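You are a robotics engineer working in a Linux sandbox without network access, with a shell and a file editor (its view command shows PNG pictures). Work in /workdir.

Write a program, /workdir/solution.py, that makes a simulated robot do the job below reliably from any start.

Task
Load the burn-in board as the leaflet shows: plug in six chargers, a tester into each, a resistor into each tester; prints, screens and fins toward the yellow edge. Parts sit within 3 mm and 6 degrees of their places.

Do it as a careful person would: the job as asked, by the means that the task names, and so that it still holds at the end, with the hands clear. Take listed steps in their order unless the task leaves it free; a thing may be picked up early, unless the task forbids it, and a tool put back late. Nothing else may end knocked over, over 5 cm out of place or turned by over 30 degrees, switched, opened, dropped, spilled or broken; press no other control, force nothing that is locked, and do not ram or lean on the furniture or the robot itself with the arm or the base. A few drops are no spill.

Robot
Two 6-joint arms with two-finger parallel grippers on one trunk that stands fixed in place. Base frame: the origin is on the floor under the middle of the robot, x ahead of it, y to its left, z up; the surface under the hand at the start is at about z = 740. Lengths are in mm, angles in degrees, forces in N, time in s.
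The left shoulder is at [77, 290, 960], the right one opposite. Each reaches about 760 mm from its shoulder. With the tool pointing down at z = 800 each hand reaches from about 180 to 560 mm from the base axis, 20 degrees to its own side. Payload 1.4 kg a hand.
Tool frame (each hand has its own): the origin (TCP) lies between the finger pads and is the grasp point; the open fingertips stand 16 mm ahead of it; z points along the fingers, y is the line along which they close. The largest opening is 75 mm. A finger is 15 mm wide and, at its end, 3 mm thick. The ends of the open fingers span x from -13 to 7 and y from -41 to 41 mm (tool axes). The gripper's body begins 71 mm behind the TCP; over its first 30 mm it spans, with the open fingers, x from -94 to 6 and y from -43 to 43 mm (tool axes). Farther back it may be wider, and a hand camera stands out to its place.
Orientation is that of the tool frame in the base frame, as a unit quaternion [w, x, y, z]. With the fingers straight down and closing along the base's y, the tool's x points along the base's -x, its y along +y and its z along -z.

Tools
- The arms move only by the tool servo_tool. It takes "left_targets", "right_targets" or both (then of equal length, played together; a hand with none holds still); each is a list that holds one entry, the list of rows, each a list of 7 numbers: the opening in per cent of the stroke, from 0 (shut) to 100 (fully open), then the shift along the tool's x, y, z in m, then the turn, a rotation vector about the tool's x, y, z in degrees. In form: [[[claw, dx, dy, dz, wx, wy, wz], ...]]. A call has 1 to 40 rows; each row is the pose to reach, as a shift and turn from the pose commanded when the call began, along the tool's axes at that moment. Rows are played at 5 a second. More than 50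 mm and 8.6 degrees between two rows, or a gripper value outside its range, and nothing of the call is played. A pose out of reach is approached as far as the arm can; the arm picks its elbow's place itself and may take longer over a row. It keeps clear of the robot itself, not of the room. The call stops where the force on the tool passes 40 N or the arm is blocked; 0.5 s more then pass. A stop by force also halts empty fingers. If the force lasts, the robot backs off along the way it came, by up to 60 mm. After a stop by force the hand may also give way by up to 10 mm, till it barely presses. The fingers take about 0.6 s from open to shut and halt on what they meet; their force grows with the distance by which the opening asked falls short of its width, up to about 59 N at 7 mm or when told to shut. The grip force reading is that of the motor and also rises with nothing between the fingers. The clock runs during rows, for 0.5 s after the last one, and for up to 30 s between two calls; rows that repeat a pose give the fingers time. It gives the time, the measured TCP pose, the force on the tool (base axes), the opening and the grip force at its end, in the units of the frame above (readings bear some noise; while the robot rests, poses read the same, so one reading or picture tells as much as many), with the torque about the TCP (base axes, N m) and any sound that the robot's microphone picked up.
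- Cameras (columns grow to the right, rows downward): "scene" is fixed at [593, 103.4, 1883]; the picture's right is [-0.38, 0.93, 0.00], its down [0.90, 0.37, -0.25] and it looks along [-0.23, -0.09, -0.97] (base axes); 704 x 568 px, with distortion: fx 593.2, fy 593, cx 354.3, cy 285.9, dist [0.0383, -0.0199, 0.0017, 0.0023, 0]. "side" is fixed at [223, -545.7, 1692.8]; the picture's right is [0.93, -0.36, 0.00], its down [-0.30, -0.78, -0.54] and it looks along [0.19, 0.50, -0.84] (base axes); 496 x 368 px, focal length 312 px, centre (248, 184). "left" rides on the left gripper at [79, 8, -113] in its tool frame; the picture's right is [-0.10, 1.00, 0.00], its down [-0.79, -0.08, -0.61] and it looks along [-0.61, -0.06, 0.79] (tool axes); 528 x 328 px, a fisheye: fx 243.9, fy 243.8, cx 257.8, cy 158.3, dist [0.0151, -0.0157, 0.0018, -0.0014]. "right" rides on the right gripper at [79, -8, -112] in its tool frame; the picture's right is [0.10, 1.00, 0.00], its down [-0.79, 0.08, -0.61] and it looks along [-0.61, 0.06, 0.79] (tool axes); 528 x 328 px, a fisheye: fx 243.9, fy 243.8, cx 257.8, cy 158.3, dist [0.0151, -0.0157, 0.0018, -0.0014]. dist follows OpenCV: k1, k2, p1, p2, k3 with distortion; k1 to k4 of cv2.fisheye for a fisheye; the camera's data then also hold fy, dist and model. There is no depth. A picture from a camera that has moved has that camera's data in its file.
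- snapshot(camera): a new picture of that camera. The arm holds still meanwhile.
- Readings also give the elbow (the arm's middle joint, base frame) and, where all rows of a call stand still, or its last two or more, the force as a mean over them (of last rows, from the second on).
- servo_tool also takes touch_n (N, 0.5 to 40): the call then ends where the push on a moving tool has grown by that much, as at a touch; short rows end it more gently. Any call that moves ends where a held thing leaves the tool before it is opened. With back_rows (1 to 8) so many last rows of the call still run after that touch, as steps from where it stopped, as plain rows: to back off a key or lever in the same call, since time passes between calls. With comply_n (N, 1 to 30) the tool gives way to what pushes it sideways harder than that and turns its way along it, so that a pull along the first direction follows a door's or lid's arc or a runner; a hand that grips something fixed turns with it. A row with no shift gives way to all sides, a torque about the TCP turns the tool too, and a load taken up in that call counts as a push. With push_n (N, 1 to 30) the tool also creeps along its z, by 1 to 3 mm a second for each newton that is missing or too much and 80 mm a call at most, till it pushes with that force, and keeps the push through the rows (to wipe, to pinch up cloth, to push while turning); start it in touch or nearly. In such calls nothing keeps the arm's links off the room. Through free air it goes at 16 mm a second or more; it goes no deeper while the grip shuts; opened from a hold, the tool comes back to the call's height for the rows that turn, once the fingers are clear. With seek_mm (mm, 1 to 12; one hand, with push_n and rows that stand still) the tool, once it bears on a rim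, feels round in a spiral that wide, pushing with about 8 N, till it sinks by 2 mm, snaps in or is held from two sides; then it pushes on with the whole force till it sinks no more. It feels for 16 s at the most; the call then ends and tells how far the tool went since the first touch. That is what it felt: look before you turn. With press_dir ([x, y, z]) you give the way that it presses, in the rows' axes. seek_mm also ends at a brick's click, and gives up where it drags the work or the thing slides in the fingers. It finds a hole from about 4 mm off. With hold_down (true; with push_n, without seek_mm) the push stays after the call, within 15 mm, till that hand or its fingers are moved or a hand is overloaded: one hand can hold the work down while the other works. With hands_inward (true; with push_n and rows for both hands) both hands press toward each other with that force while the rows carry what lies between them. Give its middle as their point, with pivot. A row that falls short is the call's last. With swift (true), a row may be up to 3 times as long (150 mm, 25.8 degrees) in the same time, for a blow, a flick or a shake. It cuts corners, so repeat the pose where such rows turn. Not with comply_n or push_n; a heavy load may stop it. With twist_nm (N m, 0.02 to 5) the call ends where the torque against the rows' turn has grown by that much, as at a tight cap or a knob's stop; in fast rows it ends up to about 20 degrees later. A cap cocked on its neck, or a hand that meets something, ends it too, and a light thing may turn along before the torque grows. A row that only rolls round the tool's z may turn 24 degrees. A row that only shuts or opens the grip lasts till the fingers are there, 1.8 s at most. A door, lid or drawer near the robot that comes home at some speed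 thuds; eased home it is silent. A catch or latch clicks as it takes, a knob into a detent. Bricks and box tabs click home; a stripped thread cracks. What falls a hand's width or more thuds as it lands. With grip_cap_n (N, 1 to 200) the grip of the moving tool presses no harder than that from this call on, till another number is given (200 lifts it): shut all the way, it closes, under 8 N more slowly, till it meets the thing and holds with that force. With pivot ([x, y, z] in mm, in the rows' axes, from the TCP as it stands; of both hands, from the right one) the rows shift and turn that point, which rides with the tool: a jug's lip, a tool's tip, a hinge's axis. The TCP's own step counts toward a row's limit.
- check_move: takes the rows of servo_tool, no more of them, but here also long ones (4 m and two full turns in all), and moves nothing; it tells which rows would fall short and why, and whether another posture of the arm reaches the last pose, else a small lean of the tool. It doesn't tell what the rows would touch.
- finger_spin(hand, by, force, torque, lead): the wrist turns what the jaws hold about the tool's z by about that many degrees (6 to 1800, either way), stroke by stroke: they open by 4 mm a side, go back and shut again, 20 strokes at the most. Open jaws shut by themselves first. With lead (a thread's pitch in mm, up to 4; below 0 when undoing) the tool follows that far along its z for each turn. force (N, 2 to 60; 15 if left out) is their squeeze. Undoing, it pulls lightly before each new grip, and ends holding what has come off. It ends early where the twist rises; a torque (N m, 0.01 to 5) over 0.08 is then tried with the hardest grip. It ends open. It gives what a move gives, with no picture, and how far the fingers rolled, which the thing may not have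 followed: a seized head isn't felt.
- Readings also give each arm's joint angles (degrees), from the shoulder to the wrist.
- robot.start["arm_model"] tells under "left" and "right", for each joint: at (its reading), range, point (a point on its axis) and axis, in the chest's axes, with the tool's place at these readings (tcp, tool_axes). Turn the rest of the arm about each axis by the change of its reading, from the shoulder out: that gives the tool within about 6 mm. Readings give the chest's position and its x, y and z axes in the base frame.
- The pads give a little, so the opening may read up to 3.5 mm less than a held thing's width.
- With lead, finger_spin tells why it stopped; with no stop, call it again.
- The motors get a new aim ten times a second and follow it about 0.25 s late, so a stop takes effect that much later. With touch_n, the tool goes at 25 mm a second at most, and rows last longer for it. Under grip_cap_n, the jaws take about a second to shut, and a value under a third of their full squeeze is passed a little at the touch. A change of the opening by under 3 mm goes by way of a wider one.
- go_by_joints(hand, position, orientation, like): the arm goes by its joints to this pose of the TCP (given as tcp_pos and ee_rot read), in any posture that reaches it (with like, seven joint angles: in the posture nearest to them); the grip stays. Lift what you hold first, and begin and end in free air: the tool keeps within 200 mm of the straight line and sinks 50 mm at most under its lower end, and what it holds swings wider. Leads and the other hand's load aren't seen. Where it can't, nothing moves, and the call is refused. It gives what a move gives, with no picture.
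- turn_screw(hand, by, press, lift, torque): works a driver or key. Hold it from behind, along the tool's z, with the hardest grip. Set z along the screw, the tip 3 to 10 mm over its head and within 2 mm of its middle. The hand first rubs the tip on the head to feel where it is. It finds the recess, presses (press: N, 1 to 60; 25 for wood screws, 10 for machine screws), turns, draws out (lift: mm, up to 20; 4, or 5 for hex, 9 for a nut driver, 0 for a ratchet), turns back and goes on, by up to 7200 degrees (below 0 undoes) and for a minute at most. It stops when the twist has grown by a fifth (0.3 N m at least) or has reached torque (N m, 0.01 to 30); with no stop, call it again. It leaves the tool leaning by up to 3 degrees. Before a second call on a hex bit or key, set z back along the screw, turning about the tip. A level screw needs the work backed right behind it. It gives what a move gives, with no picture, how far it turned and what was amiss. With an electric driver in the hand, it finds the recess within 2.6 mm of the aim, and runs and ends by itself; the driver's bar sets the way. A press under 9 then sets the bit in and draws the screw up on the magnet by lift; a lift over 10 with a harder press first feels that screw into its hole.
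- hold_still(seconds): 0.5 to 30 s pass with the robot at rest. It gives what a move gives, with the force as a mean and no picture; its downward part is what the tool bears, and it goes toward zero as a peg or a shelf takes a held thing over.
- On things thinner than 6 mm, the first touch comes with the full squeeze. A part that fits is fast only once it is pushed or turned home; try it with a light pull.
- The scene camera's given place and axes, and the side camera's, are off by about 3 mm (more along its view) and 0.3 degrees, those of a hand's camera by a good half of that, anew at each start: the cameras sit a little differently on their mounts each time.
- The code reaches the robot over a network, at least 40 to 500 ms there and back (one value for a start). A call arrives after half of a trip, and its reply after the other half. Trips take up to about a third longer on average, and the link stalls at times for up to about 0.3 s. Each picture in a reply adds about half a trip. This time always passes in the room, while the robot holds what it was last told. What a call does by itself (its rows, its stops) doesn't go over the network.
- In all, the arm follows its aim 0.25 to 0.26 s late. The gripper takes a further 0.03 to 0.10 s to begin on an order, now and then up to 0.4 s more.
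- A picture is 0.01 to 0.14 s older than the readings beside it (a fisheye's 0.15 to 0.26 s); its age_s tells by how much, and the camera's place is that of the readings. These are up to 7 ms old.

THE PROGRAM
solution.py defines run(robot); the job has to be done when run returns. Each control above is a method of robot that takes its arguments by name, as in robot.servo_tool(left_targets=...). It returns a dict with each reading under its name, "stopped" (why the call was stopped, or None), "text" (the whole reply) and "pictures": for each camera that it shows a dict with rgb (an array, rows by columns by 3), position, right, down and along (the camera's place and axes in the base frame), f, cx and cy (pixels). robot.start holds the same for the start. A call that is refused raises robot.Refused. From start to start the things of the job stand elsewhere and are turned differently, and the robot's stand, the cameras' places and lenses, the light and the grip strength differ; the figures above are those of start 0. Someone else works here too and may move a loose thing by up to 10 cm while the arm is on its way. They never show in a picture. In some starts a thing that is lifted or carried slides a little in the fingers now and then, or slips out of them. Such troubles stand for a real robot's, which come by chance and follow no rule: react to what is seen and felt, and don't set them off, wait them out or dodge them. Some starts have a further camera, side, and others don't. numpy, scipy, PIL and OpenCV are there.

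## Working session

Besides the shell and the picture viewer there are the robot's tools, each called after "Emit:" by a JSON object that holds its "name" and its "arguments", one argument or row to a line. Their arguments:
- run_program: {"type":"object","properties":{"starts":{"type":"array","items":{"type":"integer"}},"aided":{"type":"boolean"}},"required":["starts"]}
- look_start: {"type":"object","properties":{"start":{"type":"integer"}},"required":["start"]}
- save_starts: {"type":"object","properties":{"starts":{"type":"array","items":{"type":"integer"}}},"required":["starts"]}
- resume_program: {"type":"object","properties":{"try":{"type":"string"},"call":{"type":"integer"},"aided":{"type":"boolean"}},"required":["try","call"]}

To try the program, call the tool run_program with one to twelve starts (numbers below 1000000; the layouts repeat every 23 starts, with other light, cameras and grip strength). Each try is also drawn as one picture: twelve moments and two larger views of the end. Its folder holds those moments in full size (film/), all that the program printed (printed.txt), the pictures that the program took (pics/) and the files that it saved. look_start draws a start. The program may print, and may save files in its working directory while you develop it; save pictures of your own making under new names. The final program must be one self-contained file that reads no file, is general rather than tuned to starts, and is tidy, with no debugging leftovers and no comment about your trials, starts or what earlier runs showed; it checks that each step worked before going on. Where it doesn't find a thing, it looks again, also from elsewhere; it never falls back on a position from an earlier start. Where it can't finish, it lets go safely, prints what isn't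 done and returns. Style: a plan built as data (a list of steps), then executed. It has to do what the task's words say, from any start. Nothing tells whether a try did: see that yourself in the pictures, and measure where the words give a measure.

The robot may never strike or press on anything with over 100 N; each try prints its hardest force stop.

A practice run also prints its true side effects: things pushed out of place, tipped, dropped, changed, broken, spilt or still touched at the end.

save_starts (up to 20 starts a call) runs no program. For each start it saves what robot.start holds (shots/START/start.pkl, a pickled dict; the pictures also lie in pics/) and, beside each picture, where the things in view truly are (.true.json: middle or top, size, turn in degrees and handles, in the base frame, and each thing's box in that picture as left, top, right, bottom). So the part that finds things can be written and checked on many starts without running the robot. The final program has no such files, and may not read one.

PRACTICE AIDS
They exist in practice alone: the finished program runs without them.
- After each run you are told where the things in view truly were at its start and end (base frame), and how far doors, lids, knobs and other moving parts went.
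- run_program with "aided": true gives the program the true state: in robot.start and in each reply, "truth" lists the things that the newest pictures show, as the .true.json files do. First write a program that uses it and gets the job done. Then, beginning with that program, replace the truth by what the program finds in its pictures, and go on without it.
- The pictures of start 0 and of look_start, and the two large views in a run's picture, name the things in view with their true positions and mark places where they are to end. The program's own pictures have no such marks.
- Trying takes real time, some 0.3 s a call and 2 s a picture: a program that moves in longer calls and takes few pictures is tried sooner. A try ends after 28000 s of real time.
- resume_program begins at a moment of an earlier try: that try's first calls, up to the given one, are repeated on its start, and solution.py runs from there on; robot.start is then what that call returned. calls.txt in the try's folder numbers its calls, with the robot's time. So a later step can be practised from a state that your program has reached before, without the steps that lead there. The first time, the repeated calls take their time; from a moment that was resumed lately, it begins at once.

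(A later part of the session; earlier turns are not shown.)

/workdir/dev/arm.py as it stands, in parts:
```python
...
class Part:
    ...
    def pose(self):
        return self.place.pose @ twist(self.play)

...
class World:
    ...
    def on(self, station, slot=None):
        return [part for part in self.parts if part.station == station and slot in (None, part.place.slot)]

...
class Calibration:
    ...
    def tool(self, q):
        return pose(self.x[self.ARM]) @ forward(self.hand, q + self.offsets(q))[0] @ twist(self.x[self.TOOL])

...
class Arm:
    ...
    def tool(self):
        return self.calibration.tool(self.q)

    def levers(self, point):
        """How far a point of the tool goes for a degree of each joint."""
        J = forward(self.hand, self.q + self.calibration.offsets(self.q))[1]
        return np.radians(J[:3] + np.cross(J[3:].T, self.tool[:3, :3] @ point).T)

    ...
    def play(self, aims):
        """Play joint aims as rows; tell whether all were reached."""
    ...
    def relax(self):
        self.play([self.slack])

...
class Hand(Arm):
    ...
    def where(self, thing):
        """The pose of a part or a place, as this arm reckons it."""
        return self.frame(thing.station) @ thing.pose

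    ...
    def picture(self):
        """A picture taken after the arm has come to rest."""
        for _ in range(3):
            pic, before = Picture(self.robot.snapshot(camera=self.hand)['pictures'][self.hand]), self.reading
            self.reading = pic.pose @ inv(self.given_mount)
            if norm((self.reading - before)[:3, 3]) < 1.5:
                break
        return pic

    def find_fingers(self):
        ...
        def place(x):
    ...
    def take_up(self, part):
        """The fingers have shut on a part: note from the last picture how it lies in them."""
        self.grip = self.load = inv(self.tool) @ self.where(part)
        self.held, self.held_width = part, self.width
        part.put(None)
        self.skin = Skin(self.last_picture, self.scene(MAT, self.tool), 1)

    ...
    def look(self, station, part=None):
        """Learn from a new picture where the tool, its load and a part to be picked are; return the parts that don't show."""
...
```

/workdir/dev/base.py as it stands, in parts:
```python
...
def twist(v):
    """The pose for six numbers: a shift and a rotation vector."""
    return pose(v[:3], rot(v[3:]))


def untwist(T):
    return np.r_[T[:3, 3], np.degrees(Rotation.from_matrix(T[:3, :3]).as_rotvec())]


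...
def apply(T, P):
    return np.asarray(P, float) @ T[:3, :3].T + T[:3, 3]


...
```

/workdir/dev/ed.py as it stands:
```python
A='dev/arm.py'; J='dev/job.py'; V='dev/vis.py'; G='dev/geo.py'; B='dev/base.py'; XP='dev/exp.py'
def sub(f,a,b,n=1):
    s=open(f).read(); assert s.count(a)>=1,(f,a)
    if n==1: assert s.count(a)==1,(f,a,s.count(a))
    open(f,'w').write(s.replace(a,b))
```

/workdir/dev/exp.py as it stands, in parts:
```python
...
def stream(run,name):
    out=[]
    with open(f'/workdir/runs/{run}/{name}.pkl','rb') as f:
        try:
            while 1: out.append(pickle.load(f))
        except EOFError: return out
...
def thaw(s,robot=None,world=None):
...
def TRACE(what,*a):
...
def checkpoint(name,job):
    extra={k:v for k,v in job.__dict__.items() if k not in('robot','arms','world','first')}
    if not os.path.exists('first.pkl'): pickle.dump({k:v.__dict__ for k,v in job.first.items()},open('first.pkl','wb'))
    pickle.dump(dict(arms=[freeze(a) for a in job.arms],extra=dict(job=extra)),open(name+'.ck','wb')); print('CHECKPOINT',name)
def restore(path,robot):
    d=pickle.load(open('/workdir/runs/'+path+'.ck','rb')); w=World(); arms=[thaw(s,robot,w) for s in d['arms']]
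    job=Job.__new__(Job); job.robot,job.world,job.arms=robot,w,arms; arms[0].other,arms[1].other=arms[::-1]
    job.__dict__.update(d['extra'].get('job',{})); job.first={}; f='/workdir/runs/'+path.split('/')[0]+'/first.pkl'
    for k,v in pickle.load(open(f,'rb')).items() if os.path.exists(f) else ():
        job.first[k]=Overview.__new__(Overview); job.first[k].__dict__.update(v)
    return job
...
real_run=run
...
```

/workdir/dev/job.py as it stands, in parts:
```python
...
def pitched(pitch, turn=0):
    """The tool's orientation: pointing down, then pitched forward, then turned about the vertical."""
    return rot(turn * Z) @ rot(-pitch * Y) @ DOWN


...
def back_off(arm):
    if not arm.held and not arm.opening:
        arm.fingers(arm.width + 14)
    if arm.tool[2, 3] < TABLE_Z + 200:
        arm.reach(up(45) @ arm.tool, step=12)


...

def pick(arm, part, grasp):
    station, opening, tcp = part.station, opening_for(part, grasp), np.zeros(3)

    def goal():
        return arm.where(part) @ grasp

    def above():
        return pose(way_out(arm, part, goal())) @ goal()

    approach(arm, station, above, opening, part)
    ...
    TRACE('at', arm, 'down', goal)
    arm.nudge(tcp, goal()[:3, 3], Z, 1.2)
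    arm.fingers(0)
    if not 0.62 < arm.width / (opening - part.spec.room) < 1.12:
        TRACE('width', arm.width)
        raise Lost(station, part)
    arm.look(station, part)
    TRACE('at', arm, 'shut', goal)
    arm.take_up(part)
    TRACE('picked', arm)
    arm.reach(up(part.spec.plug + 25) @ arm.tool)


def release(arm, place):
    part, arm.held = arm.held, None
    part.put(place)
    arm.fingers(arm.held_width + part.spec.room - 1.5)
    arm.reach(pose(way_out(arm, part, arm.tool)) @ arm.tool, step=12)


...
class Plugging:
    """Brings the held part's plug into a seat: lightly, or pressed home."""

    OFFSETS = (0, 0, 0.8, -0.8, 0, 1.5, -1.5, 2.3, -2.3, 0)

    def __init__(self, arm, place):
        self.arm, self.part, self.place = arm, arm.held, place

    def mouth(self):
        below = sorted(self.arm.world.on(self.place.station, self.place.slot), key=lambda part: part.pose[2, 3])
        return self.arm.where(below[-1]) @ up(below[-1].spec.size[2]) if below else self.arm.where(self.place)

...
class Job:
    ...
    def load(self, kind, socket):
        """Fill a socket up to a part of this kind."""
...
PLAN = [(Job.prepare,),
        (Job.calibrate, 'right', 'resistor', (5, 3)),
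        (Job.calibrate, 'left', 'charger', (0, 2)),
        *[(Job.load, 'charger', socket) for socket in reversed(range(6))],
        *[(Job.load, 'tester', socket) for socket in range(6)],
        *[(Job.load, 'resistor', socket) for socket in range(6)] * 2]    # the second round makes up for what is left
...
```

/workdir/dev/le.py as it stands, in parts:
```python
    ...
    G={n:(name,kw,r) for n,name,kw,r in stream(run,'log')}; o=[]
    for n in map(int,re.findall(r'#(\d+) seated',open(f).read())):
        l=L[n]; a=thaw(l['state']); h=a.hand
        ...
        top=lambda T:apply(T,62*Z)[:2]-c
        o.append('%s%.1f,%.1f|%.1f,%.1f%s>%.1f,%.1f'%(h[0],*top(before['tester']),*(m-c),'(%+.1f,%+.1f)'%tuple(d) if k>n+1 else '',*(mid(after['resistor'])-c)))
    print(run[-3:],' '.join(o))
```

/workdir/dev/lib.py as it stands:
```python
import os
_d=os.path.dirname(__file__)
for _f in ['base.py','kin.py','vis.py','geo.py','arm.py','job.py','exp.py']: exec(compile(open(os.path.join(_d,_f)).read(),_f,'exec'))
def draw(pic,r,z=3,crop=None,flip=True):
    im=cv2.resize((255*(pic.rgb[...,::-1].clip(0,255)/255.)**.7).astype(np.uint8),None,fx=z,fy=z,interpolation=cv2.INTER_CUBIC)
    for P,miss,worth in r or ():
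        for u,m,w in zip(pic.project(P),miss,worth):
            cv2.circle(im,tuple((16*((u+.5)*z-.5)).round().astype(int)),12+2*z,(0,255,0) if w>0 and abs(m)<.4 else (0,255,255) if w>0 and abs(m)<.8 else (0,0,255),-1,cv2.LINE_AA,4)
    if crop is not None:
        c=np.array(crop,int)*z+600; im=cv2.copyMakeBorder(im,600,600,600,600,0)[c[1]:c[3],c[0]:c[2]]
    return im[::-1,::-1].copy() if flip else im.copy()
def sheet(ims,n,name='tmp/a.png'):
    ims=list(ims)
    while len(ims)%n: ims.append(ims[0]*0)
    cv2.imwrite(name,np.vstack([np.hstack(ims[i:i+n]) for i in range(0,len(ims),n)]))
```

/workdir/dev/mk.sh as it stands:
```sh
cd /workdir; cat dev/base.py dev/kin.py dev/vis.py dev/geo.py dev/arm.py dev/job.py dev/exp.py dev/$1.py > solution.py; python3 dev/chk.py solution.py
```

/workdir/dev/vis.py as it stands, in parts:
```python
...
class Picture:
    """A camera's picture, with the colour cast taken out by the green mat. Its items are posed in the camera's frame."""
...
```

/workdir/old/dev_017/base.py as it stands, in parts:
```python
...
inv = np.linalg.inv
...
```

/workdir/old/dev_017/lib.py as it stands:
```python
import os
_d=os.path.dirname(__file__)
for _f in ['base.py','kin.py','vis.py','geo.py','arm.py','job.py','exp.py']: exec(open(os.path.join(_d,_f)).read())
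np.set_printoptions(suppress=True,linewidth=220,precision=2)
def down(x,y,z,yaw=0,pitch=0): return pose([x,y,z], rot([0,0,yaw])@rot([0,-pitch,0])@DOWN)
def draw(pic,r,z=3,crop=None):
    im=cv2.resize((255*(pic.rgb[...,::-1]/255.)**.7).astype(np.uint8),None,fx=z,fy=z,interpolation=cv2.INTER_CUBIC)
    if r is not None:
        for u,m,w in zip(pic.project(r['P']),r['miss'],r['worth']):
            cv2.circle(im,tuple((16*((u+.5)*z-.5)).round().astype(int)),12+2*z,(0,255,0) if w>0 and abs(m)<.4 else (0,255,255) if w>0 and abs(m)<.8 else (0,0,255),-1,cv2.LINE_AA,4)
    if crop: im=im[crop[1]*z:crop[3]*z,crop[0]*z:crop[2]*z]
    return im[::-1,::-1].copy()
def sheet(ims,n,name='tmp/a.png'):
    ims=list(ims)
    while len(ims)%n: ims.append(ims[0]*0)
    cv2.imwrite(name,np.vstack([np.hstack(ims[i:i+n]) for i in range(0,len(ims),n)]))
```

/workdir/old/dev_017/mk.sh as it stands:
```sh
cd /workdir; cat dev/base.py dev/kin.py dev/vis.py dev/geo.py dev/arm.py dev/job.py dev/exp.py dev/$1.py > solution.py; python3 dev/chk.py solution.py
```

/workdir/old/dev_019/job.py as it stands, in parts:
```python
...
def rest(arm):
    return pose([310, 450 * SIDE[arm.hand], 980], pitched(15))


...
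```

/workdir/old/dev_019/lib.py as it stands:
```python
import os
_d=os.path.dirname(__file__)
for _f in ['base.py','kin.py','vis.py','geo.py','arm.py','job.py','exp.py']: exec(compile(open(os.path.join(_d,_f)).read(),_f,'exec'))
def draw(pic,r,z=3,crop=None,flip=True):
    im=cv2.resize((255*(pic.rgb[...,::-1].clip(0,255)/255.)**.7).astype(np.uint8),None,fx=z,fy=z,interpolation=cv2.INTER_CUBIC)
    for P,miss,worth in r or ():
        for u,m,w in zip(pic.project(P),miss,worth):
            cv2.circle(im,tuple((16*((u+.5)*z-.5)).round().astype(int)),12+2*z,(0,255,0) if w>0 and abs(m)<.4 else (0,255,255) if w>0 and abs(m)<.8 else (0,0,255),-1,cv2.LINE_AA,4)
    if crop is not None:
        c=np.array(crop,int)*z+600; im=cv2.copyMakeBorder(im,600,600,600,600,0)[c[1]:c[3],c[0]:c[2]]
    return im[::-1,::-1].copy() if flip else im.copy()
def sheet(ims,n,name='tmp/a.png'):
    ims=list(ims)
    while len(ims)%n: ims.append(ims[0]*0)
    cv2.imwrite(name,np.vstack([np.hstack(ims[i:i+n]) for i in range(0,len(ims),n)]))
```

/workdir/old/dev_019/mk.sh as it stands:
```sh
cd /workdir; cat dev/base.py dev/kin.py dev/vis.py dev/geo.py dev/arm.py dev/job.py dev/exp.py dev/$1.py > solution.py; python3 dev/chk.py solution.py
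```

```bash
cd /workdir; export PYTHONPATH=$PYTHONPATH:dev; sed -i "s/mid(after\['resistor'\])/mid(after.get('resistor',np.eye(4)*np.nan))/" dev/le.py; python3 dev/le.py 034 2>&1 | tail -n 11
```

```text
215 l1.6,0.8|4.0,0.7(-0.2,-0.1)>1.9,0.5 l0.4,-0.8|0.2,-1.1>0.1,-0.2 r0.6,0.5|0.2,0.3>-1.4,0.1 r1.6,-3.0|1.9,-3.2(-0.6,+1.2)>0.5,-0.4 r2.3,-2.3|2.6,-5.4(+0.6,-2.5)>nan,nan r2.1,-2.8|5.5,-4.0(-5.1,+1.9)>nan,nan r2.4,-2.4|6.5,-2.6(-7.0,+2.1)>nan,nan r1.7,-5.1|6.9,-1.8(-4.9,-6.3)>nan,nan
216 l0.1,0.3|1.1,0.3>-0.2,0.2 l0.7,-0.5|1.1,-0.1>0.7,0.2 r0.3,-1.4|0.0,-1.5(+0.4,+0.0)>-0.5,-1.2 r2.1,2.3|2.4,2.0(-0.1,+0.0)>1.8,0.8 r-0.1,-1.1|0.4,-1.0>-0.8,-0.8 r-0.3,-0.2|1.2,-0.7>0.1,-0.4
217 l-0.4,0.4|2.2,0.7(-0.1,-0.2)>0.6,0.5 l4.9,-1.2|5.1,-0.8(-0.3,+0.2)>4.3,-0.6 r-1.8,-0.3|-0.4,-0.3>-1.5,-0.5 r-2.8,-0.4|-2.7,-0.1(+0.7,-0.1)>-2.0,-0.4 r-0.1,-0.2|-0.5,-0.4>-0.6,-0.1 r-0.7,-1.9|-0.1,-1.8(-0.1,+0.2)>-0.4,-0.9
218 l-0.1,0.3|3.0,0.5(-0.2,-0.2)>1.2,0.5 l-0.0,0.1|1.1,0.2>0.0,0.3 l1.2,-1.3|1.1,-0.7>0.7,-0.5 r-0.6,-0.3|-0.5,-1.0>-1.4,-0.7 r-0.9,-0.6|-0.7,-0.4>-0.9,-0.3 r2.2,-2.3|1.3,-2.7(-0.1,+0.7)>1.5,0.9
219 l-0.0,0.1|2.8,0.2(-0.3,-0.2)>1.2,0.2 l0.1,-0.2|0.1,-0.1>-0.2,0.1 r0.2,-0.2|0.8,-0.6>0.5,-0.5 r-0.4,-0.7|0.2,-0.5>-0.8,-0.4 r-0.3,-0.4|2.5,0.2(-0.3,-0.1)>1.0,-0.2 r2.0,1.1|3.4,0.5(-0.4,+0.1)>2.4,-0.2
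220 l0.0,0.3|1.2,0.5>0.5,0.3 l0.1,-0.3|-0.3,-0.2>-0.5,0.0 r1.0,-0.7|1.8,-1.3(+0.1,+0.0)>0.4,-0.4 r0.4,-0.7|0.7,-1.1>0.2,-0.9 r0.6,0.1|0.9,0.4>-0.0,0.3 r0.9,0.3|1.7,1.1(-0.1,+0.1)>0.8,0.7
221 l-0.4,0.5|2.6,0.2(-0.2,-0.3)>0.8,0.3 l1.2,-0.5|0.8,-0.9>2.3,-0.3 r-0.8,-0.1|-1.3,-0.8>-2.1,-0.2 r-0.3,-0.4|0.8,-0.5>-0.3,-0.4 r2.2,0.3|3.7,-0.4(-0.0,-0.9)>1.3,-0.2 r0.0,1.4|0.4,0.6>0.5,0.5
222 l1.2,0.5|-4.0,2.3(+0.1,-0.0)>-1.0,2.5 l0.8,0.5|2.3,0.6(+0.2,-0.1)>1.0,0.7 r-0.8,-0.3|1.8,-0.7>-0.0,-0.5 r0.5,-0.6|0.4,-0.6>0.6,-0.3 r-0.1,-0.7|-1.0,-1.0>0.1,-0.6 r-0.4,-0.0|-0.1,0.2>0.5,0.3
223 l-0.1,0.1|0.2,0.2>-0.4,0.3 l1.1,-0.3|1.5,-0.7>1.1,-0.3 r0.2,0.3|0.6,-0.5>-0.4,-0.6 r0.2,-0.8|1.4,-0.7>-0.3,-0.6 r0.2,-0.5|0.4,-0.5>-0.4,-0.5 r0.7,-0.7|2.2,-0.2(+0.1,-0.4)>1.7,-0.2
224 l0.1,0.4|0.5,0.4>-0.3,0.5 l1.1,-0.1|0.8,0.2>1.0,0.4 r-1.0,-0.6|-0.8,-0.7>-1.1,-0.5 r0.2,-0.7|1.6,-0.6>0.1,-0.6 r1.2,0.5|2.0,0.7(-0.3,-0.2)>0.8,0.5 r1.3,-1.4|1.3,-1.4(-0.4,-0.3)>0.6,-0.7
227 l0.4,0.3|1.1,0.4>0.0,0.3 l0.5,-0.8|1.0,-0.1>0.1,0.0 l0.9,0.1|2.5,0.5(+0.2,-0.1)>1.9,0.5 r-0.4,-0.7|1.0,-1.9(+0.5,+0.3)>0.1,-1.2 r-0.0,-0.3|0.6,-1.1>-0.6,-0.5 r0.3,-0.9|-1.0,-0.7>-0.1,-0.1
```

```bash
cd /workdir; export PYTHONPATH=$PYTHONPATH:dev; cat > dev/lt.py <<'E'
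from lib import *
import sys,re,glob
for f in sorted(sum([glob.glob(f'/workdir/runs/{r}*/printed.txt') for r in sys.argv[1:]],[])):
    run=f.split('/')[-2]; L={l['n']:dict(l,pic=0) for l in stream(run,'looks') if l['station']=='board'}; ns=sorted(L); o={}
    for n in map(int,re.findall(r'#(\d+) seated',open(f).read())):
        if n not in L: continue
        l=L[n]; a=thaw(l['state']); h=a.hand
        if a.held.kind=='charger': continue
        held=lambda l:l['tool']@twist(l['x'][:6])@l['state']['d']['load']
        slot=int(round((175-held(l)[1,3])/70))
        def parts(l):
            b=thaw(l['state']); return {p.kind:p.place.pose@twist(x) for p,x in zip(b.world.on('board'),l['x'][6:].reshape(-1,6)) if p.place.slot==slot}
        t=lambda T:'%4.1f,%4.1f'%tuple(np.degrees(T[:2,2])); i=ns.index(n)
        if i+1==len(ns): continue
        if a.held.kind=='tester': o[slot]='%s %d %s #%d hov %s land %s seat %s rel %s'%(run[-3:],slot,h[0],n,t(held(L[ns[i-2]])),t(held(L[ns[i-1]])),t(held(l)),t(parts(L[ns[i+1]])['tester']))
        elif '|' not in o[slot]: o[slot]+=' | %s #%d bef %s seat %s aft %s R %s C %s'%(h[0],n,t(parts(L[ns[i-2]])['tester']),t(parts(l)['tester']),t(parts(L[ns[i+1]])['tester']),t(held(l)),t(parts(L[ns[i+1]])['charger']))
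    print('\n'.join(o.values()))
E
python3 dev/lt.py 034_start21{5,6,7,8,9} 034_start222
```

```text
215 0 l #402 hov  0.5, 0.3 land  1.3, 0.1 seat  1.1,-0.0 rel  1.0, 0.3 | l #665 bef  1.3, 0.5 seat  1.9, 0.4 aft  1.4, 0.2 R  2.2, 0.3 C -0.3, 0.2
215 1 l #443 hov  0.1,-0.4 land  0.8,-0.8 seat  0.8,-0.8 rel  0.5,-0.2 | l #756 bef  0.7,-0.4 seat  0.3,-0.5 aft -0.3,-0.1 R  1.7,-1.5 C -0.6,-0.0
215 2 l #477 hov -0.9, 0.7 land -0.1, 0.3 seat -0.1, 0.1 rel -1.2, 0.2 | r #818 bef  0.4, 0.2 seat -0.9,-0.3 aft -0.5, 0.2 R -1.0, 0.3 C  0.0, 0.0
215 3 r #525 hov  0.5,-1.0 land  1.1,-0.8 seat  1.1,-0.7 rel  1.0,-1.2 | r #866 bef  1.3,-1.5 seat  1.8,-1.4 aft  0.5,-1.5 R  1.3,-1.0 C  0.6,-0.6
215 4 r #559 hov  0.5, 0.0 land  1.2, 0.2 seat  1.0, 0.1 rel  0.8,-0.0
215 5 r #594 hov  0.5, 0.1 land  1.4, 0.3 seat  1.3, 0.2 rel  1.2, 0.2
216 0 l #447 hov  0.7, 0.1 land  1.2, 0.0 seat  1.5,-0.1 rel  0.6, 0.1 | l #688 bef  0.2, 0.1 seat  0.0, 0.2 aft  0.1, 0.1 R  1.2, 0.1 C -0.1, 0.1
216 1 l #479 hov  0.3,-0.0 land  0.7,-0.2 seat  1.1,-0.5 rel  0.3,-0.1 | l #768 bef  0.8,-0.4 seat  1.1, 0.0 aft  0.6, 0.1 R  1.8,-0.6 C -0.1,-0.0
216 2 r #515 hov  0.5,-0.5 land  0.7,-0.3 seat  0.7,-0.4 rel -0.1,-0.5 | r #805 bef  0.4,-0.9 seat  0.6,-0.7 aft  0.2,-0.7 R  1.0,-0.7 C  0.3,-0.0
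216 3 r #548 hov  0.2, 0.3 land  0.7, 0.7 seat  0.6, 0.7 rel  0.6, 0.6 | r #875 bef  1.7, 1.8 seat  1.6, 0.9 aft  0.9, 0.0 R  2.6, 3.5 C  0.2, 0.0
216 4 r #584 hov  0.1,-0.8 land  0.4,-0.7 seat  0.1,-0.7 rel  0.1,-0.5 | r #917 bef  0.2,-0.5 seat  0.3,-0.5 aft -0.2,-0.2 R  0.4,-0.5 C -0.0,-0.1
216 5 r #615 hov  0.3, 0.3 land  1.1, 0.3 seat  1.2, 0.5 rel  0.1, 0.1 | r #957 bef -0.0, 0.0 seat  0.4,-0.2 aft -0.6,-0.0 R  1.6,-0.1 C -0.6,-0.1
217 0 l #370 hov  0.5, 0.5 land  1.1, 0.4 seat  1.2, 0.5 rel  0.5, 0.2 | l #642 bef -0.0, 0.3 seat  0.9, 0.3 aft  0.5, 0.1 R  0.7, 0.2 C -0.3,-0.0
217 1 l #407 hov  0.6, 0.5 land  1.4, 0.1 seat  2.1, 0.2 rel  2.1, 0.2 | l #768 bef  3.9,-0.9 seat  3.6,-0.3 aft  2.0, 0.0 R  6.1,-1.6 C -0.7,-0.2
217 2 l #442 hov -0.1, 0.3 land  0.7,-0.0 seat  0.9, 0.1 rel -0.6, 0.1 | r #925 bef -1.2,-0.1 seat -0.7,-0.1 aft -1.0,-0.3 R -1.0, 0.2 C  0.0, 0.0
217 3 r #497 hov -0.1,-0.2 land  0.2, 0.2 seat -0.1, 0.1 rel -0.6,-0.0 | r #1009 bef -2.2,-0.3 seat -2.4,-0.1 aft -1.5,-0.5 R -0.8, 0.5 C  0.0,-0.1
217 4 r #532 hov  0.5,-0.4 land  1.4,-0.2 seat  0.7,-0.2 rel  0.2,-0.2 | r #1058 bef  0.1,-0.2 seat -0.7,-0.2 aft -0.4,-0.2 R -0.2,-0.1 C  0.1, 0.2
217 5 r #561 hov  0.4, 0.2 land  1.1, 0.3 seat  0.8, 0.4 rel -0.0,-2.3 | r #1123 bef -0.9,-1.2 seat -0.3,-0.6 aft -0.2,-0.3 R -1.2,-1.7 C  0.1,-0.3
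218 0 l #336 hov  0.4, 0.2 land  0.7, 0.3 seat  0.8, 0.3 rel  0.2, 0.2 | l #621 bef  0.1, 0.1 seat  1.6, 0.1 aft  0.9, 0.2 R  1.0,-0.1 C -0.4, 0.1
218 1 l #368 hov  0.3, 0.0 land  1.1,-0.3 seat  1.4,-0.3 rel  0.4,-0.0 | l #698 bef  0.3,-0.0 seat  1.0,-0.0 aft  0.3, 0.0 R  1.5,-0.5 C -0.2, 0.1
218 2 l #402 hov  0.1, 0.1 land  1.0,-0.4 seat  0.9,-0.6 rel  0.8,-0.5 | l #769 bef  1.2,-0.7 seat  0.8,-0.4 aft  0.1,-0.1 R  2.3,-1.0 C  0.0,-0.3
218 3 r #440 hov -0.2, 0.4 land  0.4, 0.7 seat  0.0, 0.6 rel -0.6, 0.3 | r #819 bef -0.4,-0.2 seat  0.2,-0.3 aft -0.2,-0.4 R -0.7,-0.2 C  0.0, 0.0
218 4 r #483 hov  0.1,-0.1 land  0.7, 0.2 seat  0.6, 0.3 rel  0.1, 0.1 | r #859 bef -0.2,-0.2 seat -0.2,-0.1 aft -0.5,-0.2 R -0.0, 0.2 C -0.5,-0.1
218 5 r #516 hov  0.8,-0.2 land  1.2,-0.0 seat  1.0,-0.2 rel  0.5,-0.5 | r #1052 bef  1.7,-1.8 seat  0.7,-1.8 aft -0.0,-1.5 R  1.4,-1.8 C -0.3,-0.1
219 0 l #337 hov  0.0,-0.2 land  0.3,-0.4 seat  0.2,-0.3 rel -0.1, 0.2 | l #588 bef  0.0,-0.1 seat  1.8, 0.2 aft  0.9, 0.3 R  0.7,-0.3 C -0.1, 0.0
219 1 l #377 hov  0.1,-0.1 land  0.5,-0.2 seat  0.6,-0.2 rel  0.2, 0.0 | l #660 bef  0.5,-0.2 seat  0.7,-0.2 aft -0.3, 0.1 R  1.1,-0.5 C -0.3,-0.1
219 2 l #410 hov -0.0, 0.1 land  0.4,-0.4 seat  0.3,-0.2 rel  0.0, 0.0 | r #703 bef  0.4,-0.2 seat  0.1,-0.4 aft -0.4,-0.3 R  1.1, 0.1 C  0.0, 0.0
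219 3 r #449 hov -0.2, 0.2 land  0.1, 0.6 seat -0.1, 0.3 rel -0.3,-0.1 | r #738 bef -0.0,-0.3 seat -0.1,-0.3 aft -0.4,-0.3 R  0.2,-0.2 C -0.3,-0.1
219 4 r #488 hov  0.5, 0.1 land  1.0, 0.2 seat  0.8, 0.2 rel  0.3,-0.1 | r #806 bef  0.0,-0.1 seat  1.6, 0.1 aft  0.8,-0.1 R  1.6, 0.3 C -0.5,-0.1
219 5 r #520 hov  0.2, 0.7 land  1.2, 0.9 seat  1.3, 0.9 rel  1.8, 0.8 | r #846 bef  1.7, 0.7 seat  2.6, 0.4 aft  0.3,-0.2 R  2.8, 1.1 C -0.6,-0.1
222 0 l #306 hov  0.4,-0.3 land  0.7,-0.5 seat  0.6,-0.4 rel  0.1,-1.0 | l #637 bef  1.1, 0.4 seat -0.5, 0.7 aft -0.0,-0.1 R -11.0, 4.0 C -0.1,-0.0
222 1 l #353 hov  1.4, 1.0 land  1.3, 1.0 seat  1.4, 0.9 rel  0.5, 0.3 | l #719 bef  0.7, 0.2 seat  0.8, 0.2 aft  0.5, 0.2 R  2.1,-0.0 C -0.3, 0.1
222 2 r #389 hov -0.2,-0.8 land  0.3,-0.3 seat  0.4,-0.3 rel -0.9,-0.2 | r #759 bef -0.5,-0.2 seat  1.1,-0.2 aft  0.7,-0.1 R -0.9,-0.8 C  0.0, 0.0
222 3 r #424 hov  0.2,-0.5 land  0.5,-0.3 seat  0.3,-0.4 rel -0.1,-0.5 | r #794 bef  0.6,-0.4 seat -0.4,-0.3 aft -0.3,-0.2 R  1.2, 0.1 C -0.3, 0.1
222 4 r #463 hov  0.2,-0.5 land  1.0,-0.2 seat  0.1,-0.5 rel  0.0,-0.1 | r #831 bef  0.1,-0.2 seat -0.7,-0.4 aft -0.3,-0.3 R  0.1,-0.1 C -0.3,-0.0
222 5 r #506 hov  0.5,-0.1 land  0.7,-0.0 seat  0.3, 0.0 rel  0.2, 0.0 | r #892 bef -0.2, 0.0 seat -0.7,-0.0 aft -0.6, 0.1 R -0.5, 0.1 C -0.2,-0.1
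```

```bash
cd /workdir; export PYTHONPATH=$PYTHONPATH:dev; cp -r dev old/dev_035; python3 - <<'E'
from ed import *
sub(A,'''        """A picture taken after the arm has come to rest."""
        for _ in range(3):
            pic, before = Picture(self.robot.snapshot(camera=self.hand)['pictures'][self.hand]), self.reading
            self.reading = pic.pose @ inv(self.given_mount)
            if norm((self.reading - before)[:3, 3]) < 1.5:
                break
        return pic
''','''        """A picture taken after the arm has come to rest. Its given pose is a reading too, kept in step with the others."""
        for _ in range(3):
            pic, before = Picture(self.robot.snapshot(camera=self.hand)['pictures'][self.hand]), self.reading
            self.reading = pic.pose @ inv(self.given_mount)
            change = untwist(inv(before) @ self.reading)
            if norm(change[:3]) < 2:
                self.given_mount = twist(change / 10) @ self.given_mount
                break
        return pic
''')
sub(J,"OFFSETS = (0, 0, 0.8, -0.8, 0, 1.5, -1.5, 2.3, -2.3, 0)","OFFSETS = (0.4, 0.4, 1.1, -0.3, 0.4, 1.8, -1, 2.5, -1.8, 0.4)")
E
cat > dev/x5.py <<'E'
def main(robot):
    PLAN[3:]=[(Job.load,'resistor',3),(Job.load,'resistor',1),(lambda job:checkpoint('e%d'%job.robot.n,job),)]
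    real_run(robot)
E
sh dev/mk.sh x5
```

```text
(no output)
```

Emit:
{"name": "run_program", "arguments": {
  "starts": [217],
  "aided": true
}}

```text
start 217: the program ran to its end; ended at 410 s after 289 calls; force stops 0; side effects: none; picture: runs/036_start217/film.png
truly, at the start (base frame, mm): new charger middle [582.0, 452.0, 780.0], turned -113.0 degrees; usb tester middle [462.0, 124.0, 771.0], turned -90.0 degrees; load resistor middle [518.0, -327.0, 771.0], turned -82.0 degrees; new charger middle [555.0, 389.0, 780.0], turned -113.0 degrees; usb tester middle [461.0, 74.0, 771.0], turned -90.0 degrees; load resistor middle [526.0, -382.0, 771.0], turned -82.0 degrees; new charger middle [528.0, 327.0, 780.0], turned -113.0 degrees; usb tester middle [461.0, 24.0, 771.0], turned -90.0 degrees; load resistor middle [534.0, -436.0, 771.0], turned -82.0 degrees; new charger middle [639.0, 428.0, 780.0], turned -113.0 degrees; usb tester middle [461.0, -26.0, 771.0], turned -90.0 degrees; load resistor middle [576.0, -319.0, 771.0], turned -82.0 degrees; new charger middle [612.0, 365.0, 780.0], turned -113.0 degrees; usb tester middle [461.0, -76.0, 771.0], turned -90.0 degrees; load resistor middle [583.0, -373.0, 771.0], turned -82.0 degrees; new charger middle [585.0, 302.0, 780.0], turned -113.0 degrees
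truly, at the end (base frame, mm): new charger middle [590.0, -65.0, 793.0], turned -90.0 degrees; usb tester middle [461.0, 124.0, 771.0], turned -90.0 degrees; load resistor middle [590.0, -65.0, 890.0], turned -89.0 degrees; new charger middle [590.0, 75.0, 793.0], turned -90.0 degrees; usb tester middle [591.0, 75.0, 846.0], turned -90.0 degrees; load resistor middle [592.0, 75.0, 890.0], turned -90.0 degrees; new charger middle [528.0, 327.0, 780.0], turned -113.0 degrees; usb tester middle [461.0, 24.0, 771.0], turned -90.0 degrees; load resistor middle [534.0, -436.0, 771.0], turned -82.0 degrees; new charger middle [639.0, 428.0, 780.0], turned -113.0 degrees; usb tester middle [590.0, -65.0, 846.0], turned -90.0 degrees; load resistor middle [575.0, -319.0, 771.0], turned -82.0 degrees; new charger middle [612.0, 365.0, 780.0], turned -113.0 degrees; usb tester middle [460.0, -76.0, 771.0], turned -90.0 degrees; load resistor middle [583.0, -373.0, 771.0], turned -82.0 degrees; new charger middle [585.0, 302.0, 780.0], turned -113.0 degrees
```

```bash
cd /workdir; export PYTHONPATH=$PYTHONPATH:dev; grep -h CHECKP runs/036*/printed.txt | tail -1; python3 dev/ls.py 036 2>/dev/null | grep -v " y "; python3 - <<'E'
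from ed import *
sub(J,'''def pick(arm, part, grasp):
''','''def take_hold(arm, part, grasp):
''')
sub(J,'''    arm.take_up(part)
    TRACE('picked', arm)
''','''    arm.take_up(part)


def pick(arm, part, grasp):
    take_hold(arm, part, grasp)
    TRACE('picked', arm)
''')
E
cat > dev/x6.py <<'E'
def tr(arm,y):
    t=arm.robot.truth; t=t['things'] if isinstance(t,dict) else t
    return [(x['name'][:3],x['centre'],x.get('tilt')) for x in t if abs(x['centre'][1]-y)<20 and abs(x['centre'][0]-590)<30 and x['centre'][2]>780]
def main(robot):
    job=restore('036_start217/'+CK,robot); arm=job.arms[1]
    part=[p for p in job.world.on('board',3) if p.kind=='resistor'][0]; place=part.place
    grasp=pose(part.spec.hold,pitched(45))
    for off in [(5,0),(0,0),(0,3),(0,0),(-5,0),(0,0)]:
        try: take_hold(arm,part,grasp)
        except Trouble as t: print('X TROUBLE',t); back_off(arm); continue
        point=apply(arm.load,17*Z)
        def pos(): return (apply(arm.tool@arm.load,17*Z)-apply(arm.where(place),17*Z))[:2]
        print('X',off,'held',pos().round(1),tr(arm,-65))
        aim=arm.slack
        for k in range(9):
            miss=np.array(off)-pos()
            if norm(miss)<0.7: break
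            aim=aim+np.r_[0,0,0,np.clip(inv(arm.levers(point)[:2,3:5])@miss,-1.2,1.2),0]
            arm.play([aim]*2)
            print('X  ',pos().round(1),'lead',(arm.aim-arm.motors).round(1))
        arm.look('board'); print('X seen',pos().round(1),tr(arm,-65))
        arm.relax(); arm.look('board'); print('X relaxed',pos().round(1),tr(arm,-65))
        release(arm,place); m=arm.look('board'); print('X released',robot.n,apply(twist(part.play),17*Z)[:2].round(1),part in m,tr(arm,-65))
E
sed -i "1i CK='$(grep -h CHECKP runs/036*/printed.txt | tail -1 | cut -d' ' -f2)'" dev/x6.py; head -1 dev/x6.py; sh dev/mk.sh x6
```

```text
CHECKPOINT e288
CK='e288'
```

Emit:
{"name": "resume_program", "arguments": {
  "try": "036_start217",
  "call": 288,
  "aided": true
}}

```text
start 217: the program ran to its end; ended at 557 s after 139 calls; force stops 0; side effects: none; picture: runs/037_start217/film.png
truly, at the start (base frame, mm): new charger middle [582.0, 452.0, 780.0], turned -113.0 degrees; usb tester middle [462.0, 124.0, 771.0], turned -90.0 degrees; load resistor middle [518.0, -327.0, 771.0], turned -82.0 degrees; new charger middle [555.0, 389.0, 780.0], turned -113.0 degrees; usb tester middle [461.0, 74.0, 771.0], turned -90.0 degrees; load resistor middle [526.0, -382.0, 771.0], turned -82.0 degrees; new charger middle [528.0, 327.0, 780.0], turned -113.0 degrees; usb tester middle [461.0, 24.0, 771.0], turned -90.0 degrees; load resistor middle [534.0, -436.0, 771.0], turned -82.0 degrees; new charger middle [639.0, 428.0, 780.0], turned -113.0 degrees; usb tester middle [461.0, -26.0, 771.0], turned -90.0 degrees; load resistor middle [576.0, -319.0, 771.0], turned -82.0 degrees; new charger middle [612.0, 365.0, 780.0], turned -113.0 degrees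; usb tester middle [461.0, -76.0, 771.0], turned -90.0 degrees; load resistor middle [583.0, -373.0, 771.0], turned -82.0 degrees; new charger middle [585.0, 302.0, 780.0], turned -113.0 degrees
truly, at the end (base frame, mm): new charger middle [590.0, -65.0, 793.0], turned -90.0 degrees; usb tester middle [461.0, 124.0, 771.0], turned -90.0 degrees; load resistor middle [588.0, -65.0, 890.0], turned -89.0 degrees; new charger middle [590.0, 75.0, 793.0], turned -90.0 degrees; usb tester middle [591.0, 75.0, 846.0], turned -90.0 degrees; load resistor middle [592.0, 75.0, 890.0], turned -90.0 degrees; new charger middle [528.0, 327.0, 780.0], turned -113.0 degrees; usb tester middle [461.0, 24.0, 771.0], turned -90.0 degrees; load resistor middle [534.0, -436.0, 771.0], turned -82.0 degrees; new charger middle [639.0, 428.0, 780.0], turned -113.0 degrees; usb tester middle [589.0, -65.0, 846.0], turned -89.0 degrees; load resistor middle [575.0, -319.0, 771.0], turned -82.0 degrees; new charger middle [612.0, 365.0, 780.0], turned -113.0 degrees; usb tester middle [460.0, -76.0, 771.0], turned -90.0 degrees; load resistor middle [583.0, -373.0, 771.0], turned -82.0 degrees; new charger middle [585.0, 302.0, 780.0], turned -113.0 degrees
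```

```bash
cd /workdir; grep -h "^X\|Error" runs/037*/printed.txt | cut -c1-190
```

```text
X (5, 0) held [-0.4 -0.6] [('new', [590.0, -65.0, 793.0], 0), ('loa', [590.0, -65.0, 890.0], 1), ('usb', [590.0, -65.0, 846.0], 0)]
X   [-0.1 -0.6] lead [ 0.3 -0.   0.  -1.1 -0.6  0.1]
X   [ 0.1 -0.7] lead [ 0.3 -0.1  0.1 -2.4 -1.2 -0. ]
X   [ 0.6 -1.1] lead [ 0.3  0.  -0.2 -3.2 -1.7  0.1]
X   [ 1.  -1.2] lead [ 0.3  0.1 -0.3 -4.2 -2.   0. ]
X   [ 2.1 -0.5] lead [ 0.2 -0.  -0.2 -5.  -1.9 -0. ]
X   [ 2.5 -0.7] lead [ 0.2 -0.  -0.4 -5.6 -2.1 -0.1]
X   [ 3.  -0.3] lead [ 0.2 -0.1 -0.4 -6.1 -2.  -0.1]
X   [ 4.1 -0.4] lead [ 0.1 -0.  -0.6 -6.1 -2.   0. ]
X   [ 4.3 -0.4] lead [ 0.2 -0.1 -0.5 -6.4 -2.  -0.1]
X seen [ 3.4 -0.7] [('new', [590.0, -65.0, 793.0], 1), ('loa', [594.0, -65.0, 890.0], 1), ('usb', [592.0, -65.0, 846.0], 4)]
X relaxed [ 3.3 -0.8] [('new', [590.0, -65.0, 793.0], 1), ('loa', [594.0, -65.0, 890.0], 1), ('usb', [592.0, -65.0, 846.0], 4)]
X released 28 [ 0.1 -0.8] False [('new', [590.0, -65.0, 793.0], 0), ('loa', [593.0, -65.0, 890.0], 1), ('usb', [592.0, -65.0, 846.0], 4)]
X (0, 0) held [ 0.6 -0.6] [('new', [590.0, -65.0, 793.0], 0), ('loa', [593.0, -65.0, 890.0], 0), ('usb', [592.0, -65.0, 846.0], 3)]
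X   [ 0.8 -0.8] lead [ 0.3 -0.   0.   0.1  0.3  0.1]
X   [ 0.7 -0.5] lead [ 0.3 -0.1  0.   0.3  0.7  0. ]
X   [ 0.6 -0.4] lead [ 0.3 -0.1  0.3  0.1  0.9 -0. ]
X   [ 0.5 -0.3] lead [ 0.2 -0.1  0.3  0.2  1.1 -0. ]
X seen [ 0.7 -0.4] [('new', [590.0, -65.0, 793.0], 0), ('loa', [593.0, -65.0, 890.0], 0), ('usb', [592.0, -65.0, 846.0], 3)]
X relaxed [ 0.7 -0.4] [('new', [590.0, -65.0, 793.0], 0), ('loa', [593.0, -65.0, 890.0], 0), ('usb', [592.0, -65.0, 846.0], 3)]
X released 50 [ 0.4 -0.5] False [('new', [590.0, -65.0, 793.0], 0), ('loa', [593.0, -65.0, 890.0], 0), ('usb', [592.0, -65.0, 846.0], 3)]
X (0, 3) held [ 0.6 -1.3] [('new', [590.0, -65.0, 793.0], 0), ('loa', [592.0, -66.0, 890.0], 1), ('usb', [591.0, -65.0, 846.0], 3)]
X   [ 0.8 -0.8] lead [ 0.3 -0.  -0.1  0.   1.   0.1]
X   [0.2 0.1] lead [ 0.2 -0.  -0.  -0.3  2.1 -0.1]
X   [0.2 0.6] lead [ 0.3  0.1 -0.3 -0.2  2.6  0.1]
X   [0.2 1. ] lead [ 0.3  0.  -0.1 -0.5  3.1  0.2]
X   [0.3 1.5] lead [ 0.2 -0.   0.1 -0.7  3.8  0.1]
X   [0.4 1.6] lead [ 0.3 -0.1  0.2 -0.9  3.9  0.3]
X   [0.3 1.9] lead [ 0.3 -0.   0.1 -0.8  4.2  0.5]
X   [0.1 1.7] lead [ 0.4  0.  -0.  -0.8  4.2  0.5]
X   [0.1 1.8] lead [ 0.5  0.   0.1 -1.   4.5  0.5]
X seen [1.3 0.3] [('new', [590.0, -65.0, 793.0], 0), ('loa', [592.0, -64.0, 890.0], 1), ('usb', [591.0, -64.0, 846.0], 3)]
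X relaxed [1.1 0.2] [('new', [590.0, -65.0, 793.0], 0), ('loa', [592.0, -64.0, 890.0], 1), ('usb', [591.0, -64.0, 846.0], 2)]
X released 76 [ 0.1 -0.2] False [('new', [590.0, -65.0, 793.0], 0), ('loa', [592.0, -64.0, 890.0], 1), ('usb', [591.0, -64.0, 846.0], 2)]
X (0, 0) held [ 0.7 -0.3] [('new', [590.0, -65.0, 793.0], 0), ('loa', [592.0, -64.0, 890.0], 1), ('usb', [591.0, -65.0, 846.0], 2)]
X   [ 0.7 -0.3] lead [ 0.3  0.  -0.   0.2  0.1  0. ]
X   [ 0.4 -0.1] lead [ 0.3  0.  -0.1  0.3  0.3 -0. ]
X seen [ 0.7 -0.3] [('new', [590.0, -65.0, 793.0], 0), ('loa', [592.0, -64.0, 890.0], 1), ('usb', [591.0, -64.0, 846.0], 2)]
X relaxed [ 0.7 -0.1] [('new', [590.0, -65.0, 793.0], 0), ('loa', [592.0, -64.0, 890.0], 1), ('usb', [591.0, -64.0, 846.0], 2)]
X released 96 [ 0.4 -0.3] False [('new', [590.0, -65.0, 793.0], 0), ('loa', [592.0, -64.0, 890.0], 1), ('usb', [591.0, -64.0, 846.0], 2)]
X (-5, 0) held [ 0.8 -0.6] [('new', [590.0, -65.0, 793.0], 0), ('loa', [592.0, -65.0, 890.0], 1), ('usb', [591.0, -65.0, 846.0], 2)]
X   [ 0.6 -0.1] lead [ 0.3 -0.  -0.   1.3  0.9  0. ]
X   [0.3 0.1] lead [ 0.3  0.  -0.   2.4  1.7 -0. ]
X   [-0.1  0.4] lead [ 0.3  0.1 -0.1  3.6  2.1  0.1]
X   [-0.8  0.8] lead [ 0.3 -0.   0.1  4.4  2.7  0. ]
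X   [-1.8  0.7] lead [0.3 0.  0.1 5.2 3.  0.1]
X   [-3.   0.2] lead [0.3 0.  0.4 5.5 3.2 0.1]
X   [-3.3  0.2] lead [0.3 0.1 0.3 6.  3.5 0.1]
X   [-3.8  0.1] lead [0.3 0.1 0.4 6.2 3.5 0.1]
X   [-4.   0.1] lead [0.3 0.1 0.3 6.5 3.8 0. ]
X seen [-2.1 -0.9] [('new', [590.0, -65.0, 793.0], 1), ('loa', [588.0, -65.0, 890.0], 2), ('usb', [588.0, -65.0, 846.0], 3)]
X relaxed [-1.4 -0.9] [('new', [590.0, -65.0, 793.0], 1), ('loa', [588.0, -65.0, 890.0], 2), ('usb', [588.0, -65.0, 846.0], 3)]
X released 123 [-0.7 -0.4] False [('new', [590.0, -65.0, 793.0], 0), ('loa', [588.0, -65.0, 890.0], 1), ('usb', [589.0, -65.0, 846.0], 2)]
X (0, 0) held [-0.5 -0.5] [('new', [590.0, -65.0, 793.0], 0), ('loa', [588.0, -65.0, 890.0], 1), ('usb', [589.0, -65.0, 846.0], 2)]
X seen [-0.4 -0.5] [('new', [590.0, -65.0, 793.0], 0), ('loa', [588.0, -65.0, 890.0], 1), ('usb', [589.0, -65.0, 846.0], 2)]
X relaxed [-0.3 -0.5] [('new', [590.0, -65.0, 793.0], 0), ('loa', [588.0, -65.0, 890.0], 1), ('usb', [589.0, -65.0, 846.0], 2)]
X released 139 [-0.5 -0.3] False [('new', [590.0, -65.0, 793.0], 0), ('loa', [588.0, -65.0, 890.0], 1), ('usb', [589.0, -65.0, 846.0], 2)]
```

```bash
cd /workdir; export PYTHONPATH=$PYTHONPATH:dev; ls runs/037_start217 runs/034_start217 | grep -v "\.ck" | head -30; ls runs/034_start217/film runs/034_start217/pics | grep -v "left\|right" | head -30; python3 - <<'E'
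from lib import *
import glob,json
L=stream('037_start217','log'); t=L[27][3]['truth']; t=t['things'] if isinstance(t,dict) else t
print([x for x in t if 'loa' in x['name']][0])
for f in sorted(glob.glob('shots/*/start.pkl'))[:12]:
    s=pickle.load(open(f,'rb'))['pictures']; print(f[6:8],np.round(s['scene']['position']),round(s['scene']['f']),np.round(s['side']['position']) if 'side' in s else '')
E
sed -n 357,420p dev/vis.py
```

```text
runs/034_start217:
calls.txt
film
film.png
first.pkl
log.pkl
looks.pkl
pics
printed.txt
solution.py

runs/037_start217:
calls.txt
film
film.png
log.pkl
looks.pkl
pics
printed.txt
solution.py
runs/034_start217/film:
00_0s.png
01_45s.png
02_94s.png
03_143s.png
04_223s.png
05_350s.png
06_540s.png
07_705s.png
08_871s.png
09_1019s.png
10_1254s.png
11_1536s.png

runs/034_start217/pics:
000_scene.json
000_scene.png
000_side.json
000_side.png
006_scene.json
006_scene.png
007_scene.json
007_scene.png
008_side.json
008_side.png
{'name': 'load resistor', 'centre': [593.0, -65.0, 890.0], 'size': [30.0, 14.0, 53.0], 'yaw': -90.0, 'tilt': 1, 'foot_top_z': [864.0, 917.0]}
0/ [ 593.  103. 1883.] 593 [ 223. -546. 1693.]
1/ [  38.  248. 2175.] 754 [ 340. -842. 1486.]
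10 [ 209.   18. 1866.] 520 [ 344.  791. 1501.]
11 [ 246.  183. 1875.] 567 [ 111. -468. 1696.]
12 [ 152.   57. 1846.] 522 [  95.  827. 1910.]
13 [ 512. -244. 1849.] 438 [ 126. -836. 1881.]
14 [ 419.   83. 1917.] 446 [ -514. -1428.  2336.]
15 [ 185.  -95. 1869.] 514 [ 356.  816. 1516.]
16 [ 716.  153. 1841.] 612 [ -699. -1522.  2122.]
17 [  45.  183. 2138.] 754 [ 513. -622. 1649.]
18 [ 357.  256. 1843.] 421 [ 605.  972. 1794.]
19 [ 307.  187. 1854.] 430 [ 582.  937. 1815.]
def from_above(pic, xs, ys, height):
    """A level grid of points, in the camera's frame."""
    return apply(inv(pic.pose), np.stack(np.meshgrid(xs, ys, TABLE_Z + height, indexing='ij'), -1)[:, :, 0])


def find_on_table(pic, items):
    """Where on the table a group of items stands, and how badly it matches there, from 0 to 1."""
    table = from_above(pic, TABLE_X, TABLE_Y, 35)
    seen, shown = hues(sample(pic.rgb, pic.project(table))), pic.shows(table)
    n = int(items[0][0].radius / CELL) + 6
    patch, costs = CELL * np.arange(-n, n + 1), {}
    x, y, yaw = TABLE_X.mean(), 0, 0
    for turns in (range(-72, 73, 6), range(-4, 5)):
        found, rays = [], unit(from_above(pic, x + patch, y + patch, 35)).reshape(-1, 3)
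        for turn in turns:
            _, rgb, who = pic.cast(moved(inv(pic.pose) @ pose([x, y, TABLE_Z], rot((yaw + turn) * Z)), items), rays)
            near = cv2.dilate((who >= 0).reshape(len(patch), -1).astype(np.uint8), np.ones((5, 5), np.uint8))
            rgb = (rgb / 8).round().reshape(*near.shape, 3) * 8
            total = weight = 0
            for colour in map(tuple, np.unique(rgb[near > 0], axis=0)):
                if colour not in costs:
                    costs[colour] = np.where(shown, mismatch(seen, hues(colour)), 0.8).astype(np.float32)
                kernel = (near * (rgb == colour).all(2)).astype(np.float32)
                total = total + cv2.filter2D(costs[colour], -1, kernel) / kernel.sum() ** 0.5
                weight += kernel.sum() ** 0.5
            i, j = np.unravel_index(total.argmin(), total.shape)
            found.append((total[i, j] / weight, TABLE_X[i], TABLE_Y[j], yaw + turn))
        cost, x, y, yaw = min(found)
    return pose([x, y, TABLE_Z], rot(yaw * Z)), cost


class Overview:
    """The table as a fixed camera shows it, cell by cell, and how odd each cell looks, given the items on the table."""

    def __init__(self, pic, items):
        table = from_above(pic, TABLE_X, TABLE_Y, 20)
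        self.points, self.shown = apply(pic.pose, table), pic.shows(table)
        self.seen = hues(sample(cv2.blur(pic.rgb, (3, 3)), pic.project(table)))
        self.want = hues(pic.cast(moved(inv(pic.pose), items), unit(table).reshape(-1, 3))[1]).reshape(table.shape)
        self.odd = np.min([mismatch(self.seen, np.roll(self.want, by, (0, 1))) for by in product((-1, 0, 1), repeat=2)], 0)

    def clutter(self, pic, rays):
        """Which rays of another camera end on what is odd here, such as the leaflet, or off the table."""
        rays, origin = rays @ pic.pose[:3, :3].T, pic.pose[:3, 3] - self.points[0, 0]
        cells = (origin + rays * origin[2] / np.maximum(-rays[:, 2:], 0.01)) / CELL
        odd = cv2.dilate(cv2.medianBlur(self.odd.astype(np.float32), 5), np.ones((7, 7)))
        odd[[0, -1]] = odd[:, [0, -1]] = 1
        return sample(odd, cells[:, 1::-1])[:, 0] > 0.5

    def new_spots(self, first, near):
        """Spots about as large as a part that have become odd since the first overview: the plainest and nearest first."""
        same = cv2.erode((abs(self.want - first.want).max(2) < 0.02).astype(np.uint8), np.ones((5, 5)))
        odd = np.where(same, 3 * mismatch(self.seen, first.seen), self.odd)
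        odd, spots = np.clip(3 * odd - 0.5, 0, 1) * self.shown, []
        score = (blurred(odd, 3) - 1.5 * blurred(odd, 14)) / (1 + (norm((self.points - near)[..., :2], axis=2) / 150) ** 2)
        TRACE('odd', odd)
        while len(spots) < 3 and score.max() > 0.03:
            spots.append(self.points.reshape(-1, 3)[score.argmax()])
            TRACE('spot', spots[-1].round(), score.max().round(2))
            score[norm(self.points - spots[-1], axis=2) < 60] = 0
        return spots


class PoseSearch:
```

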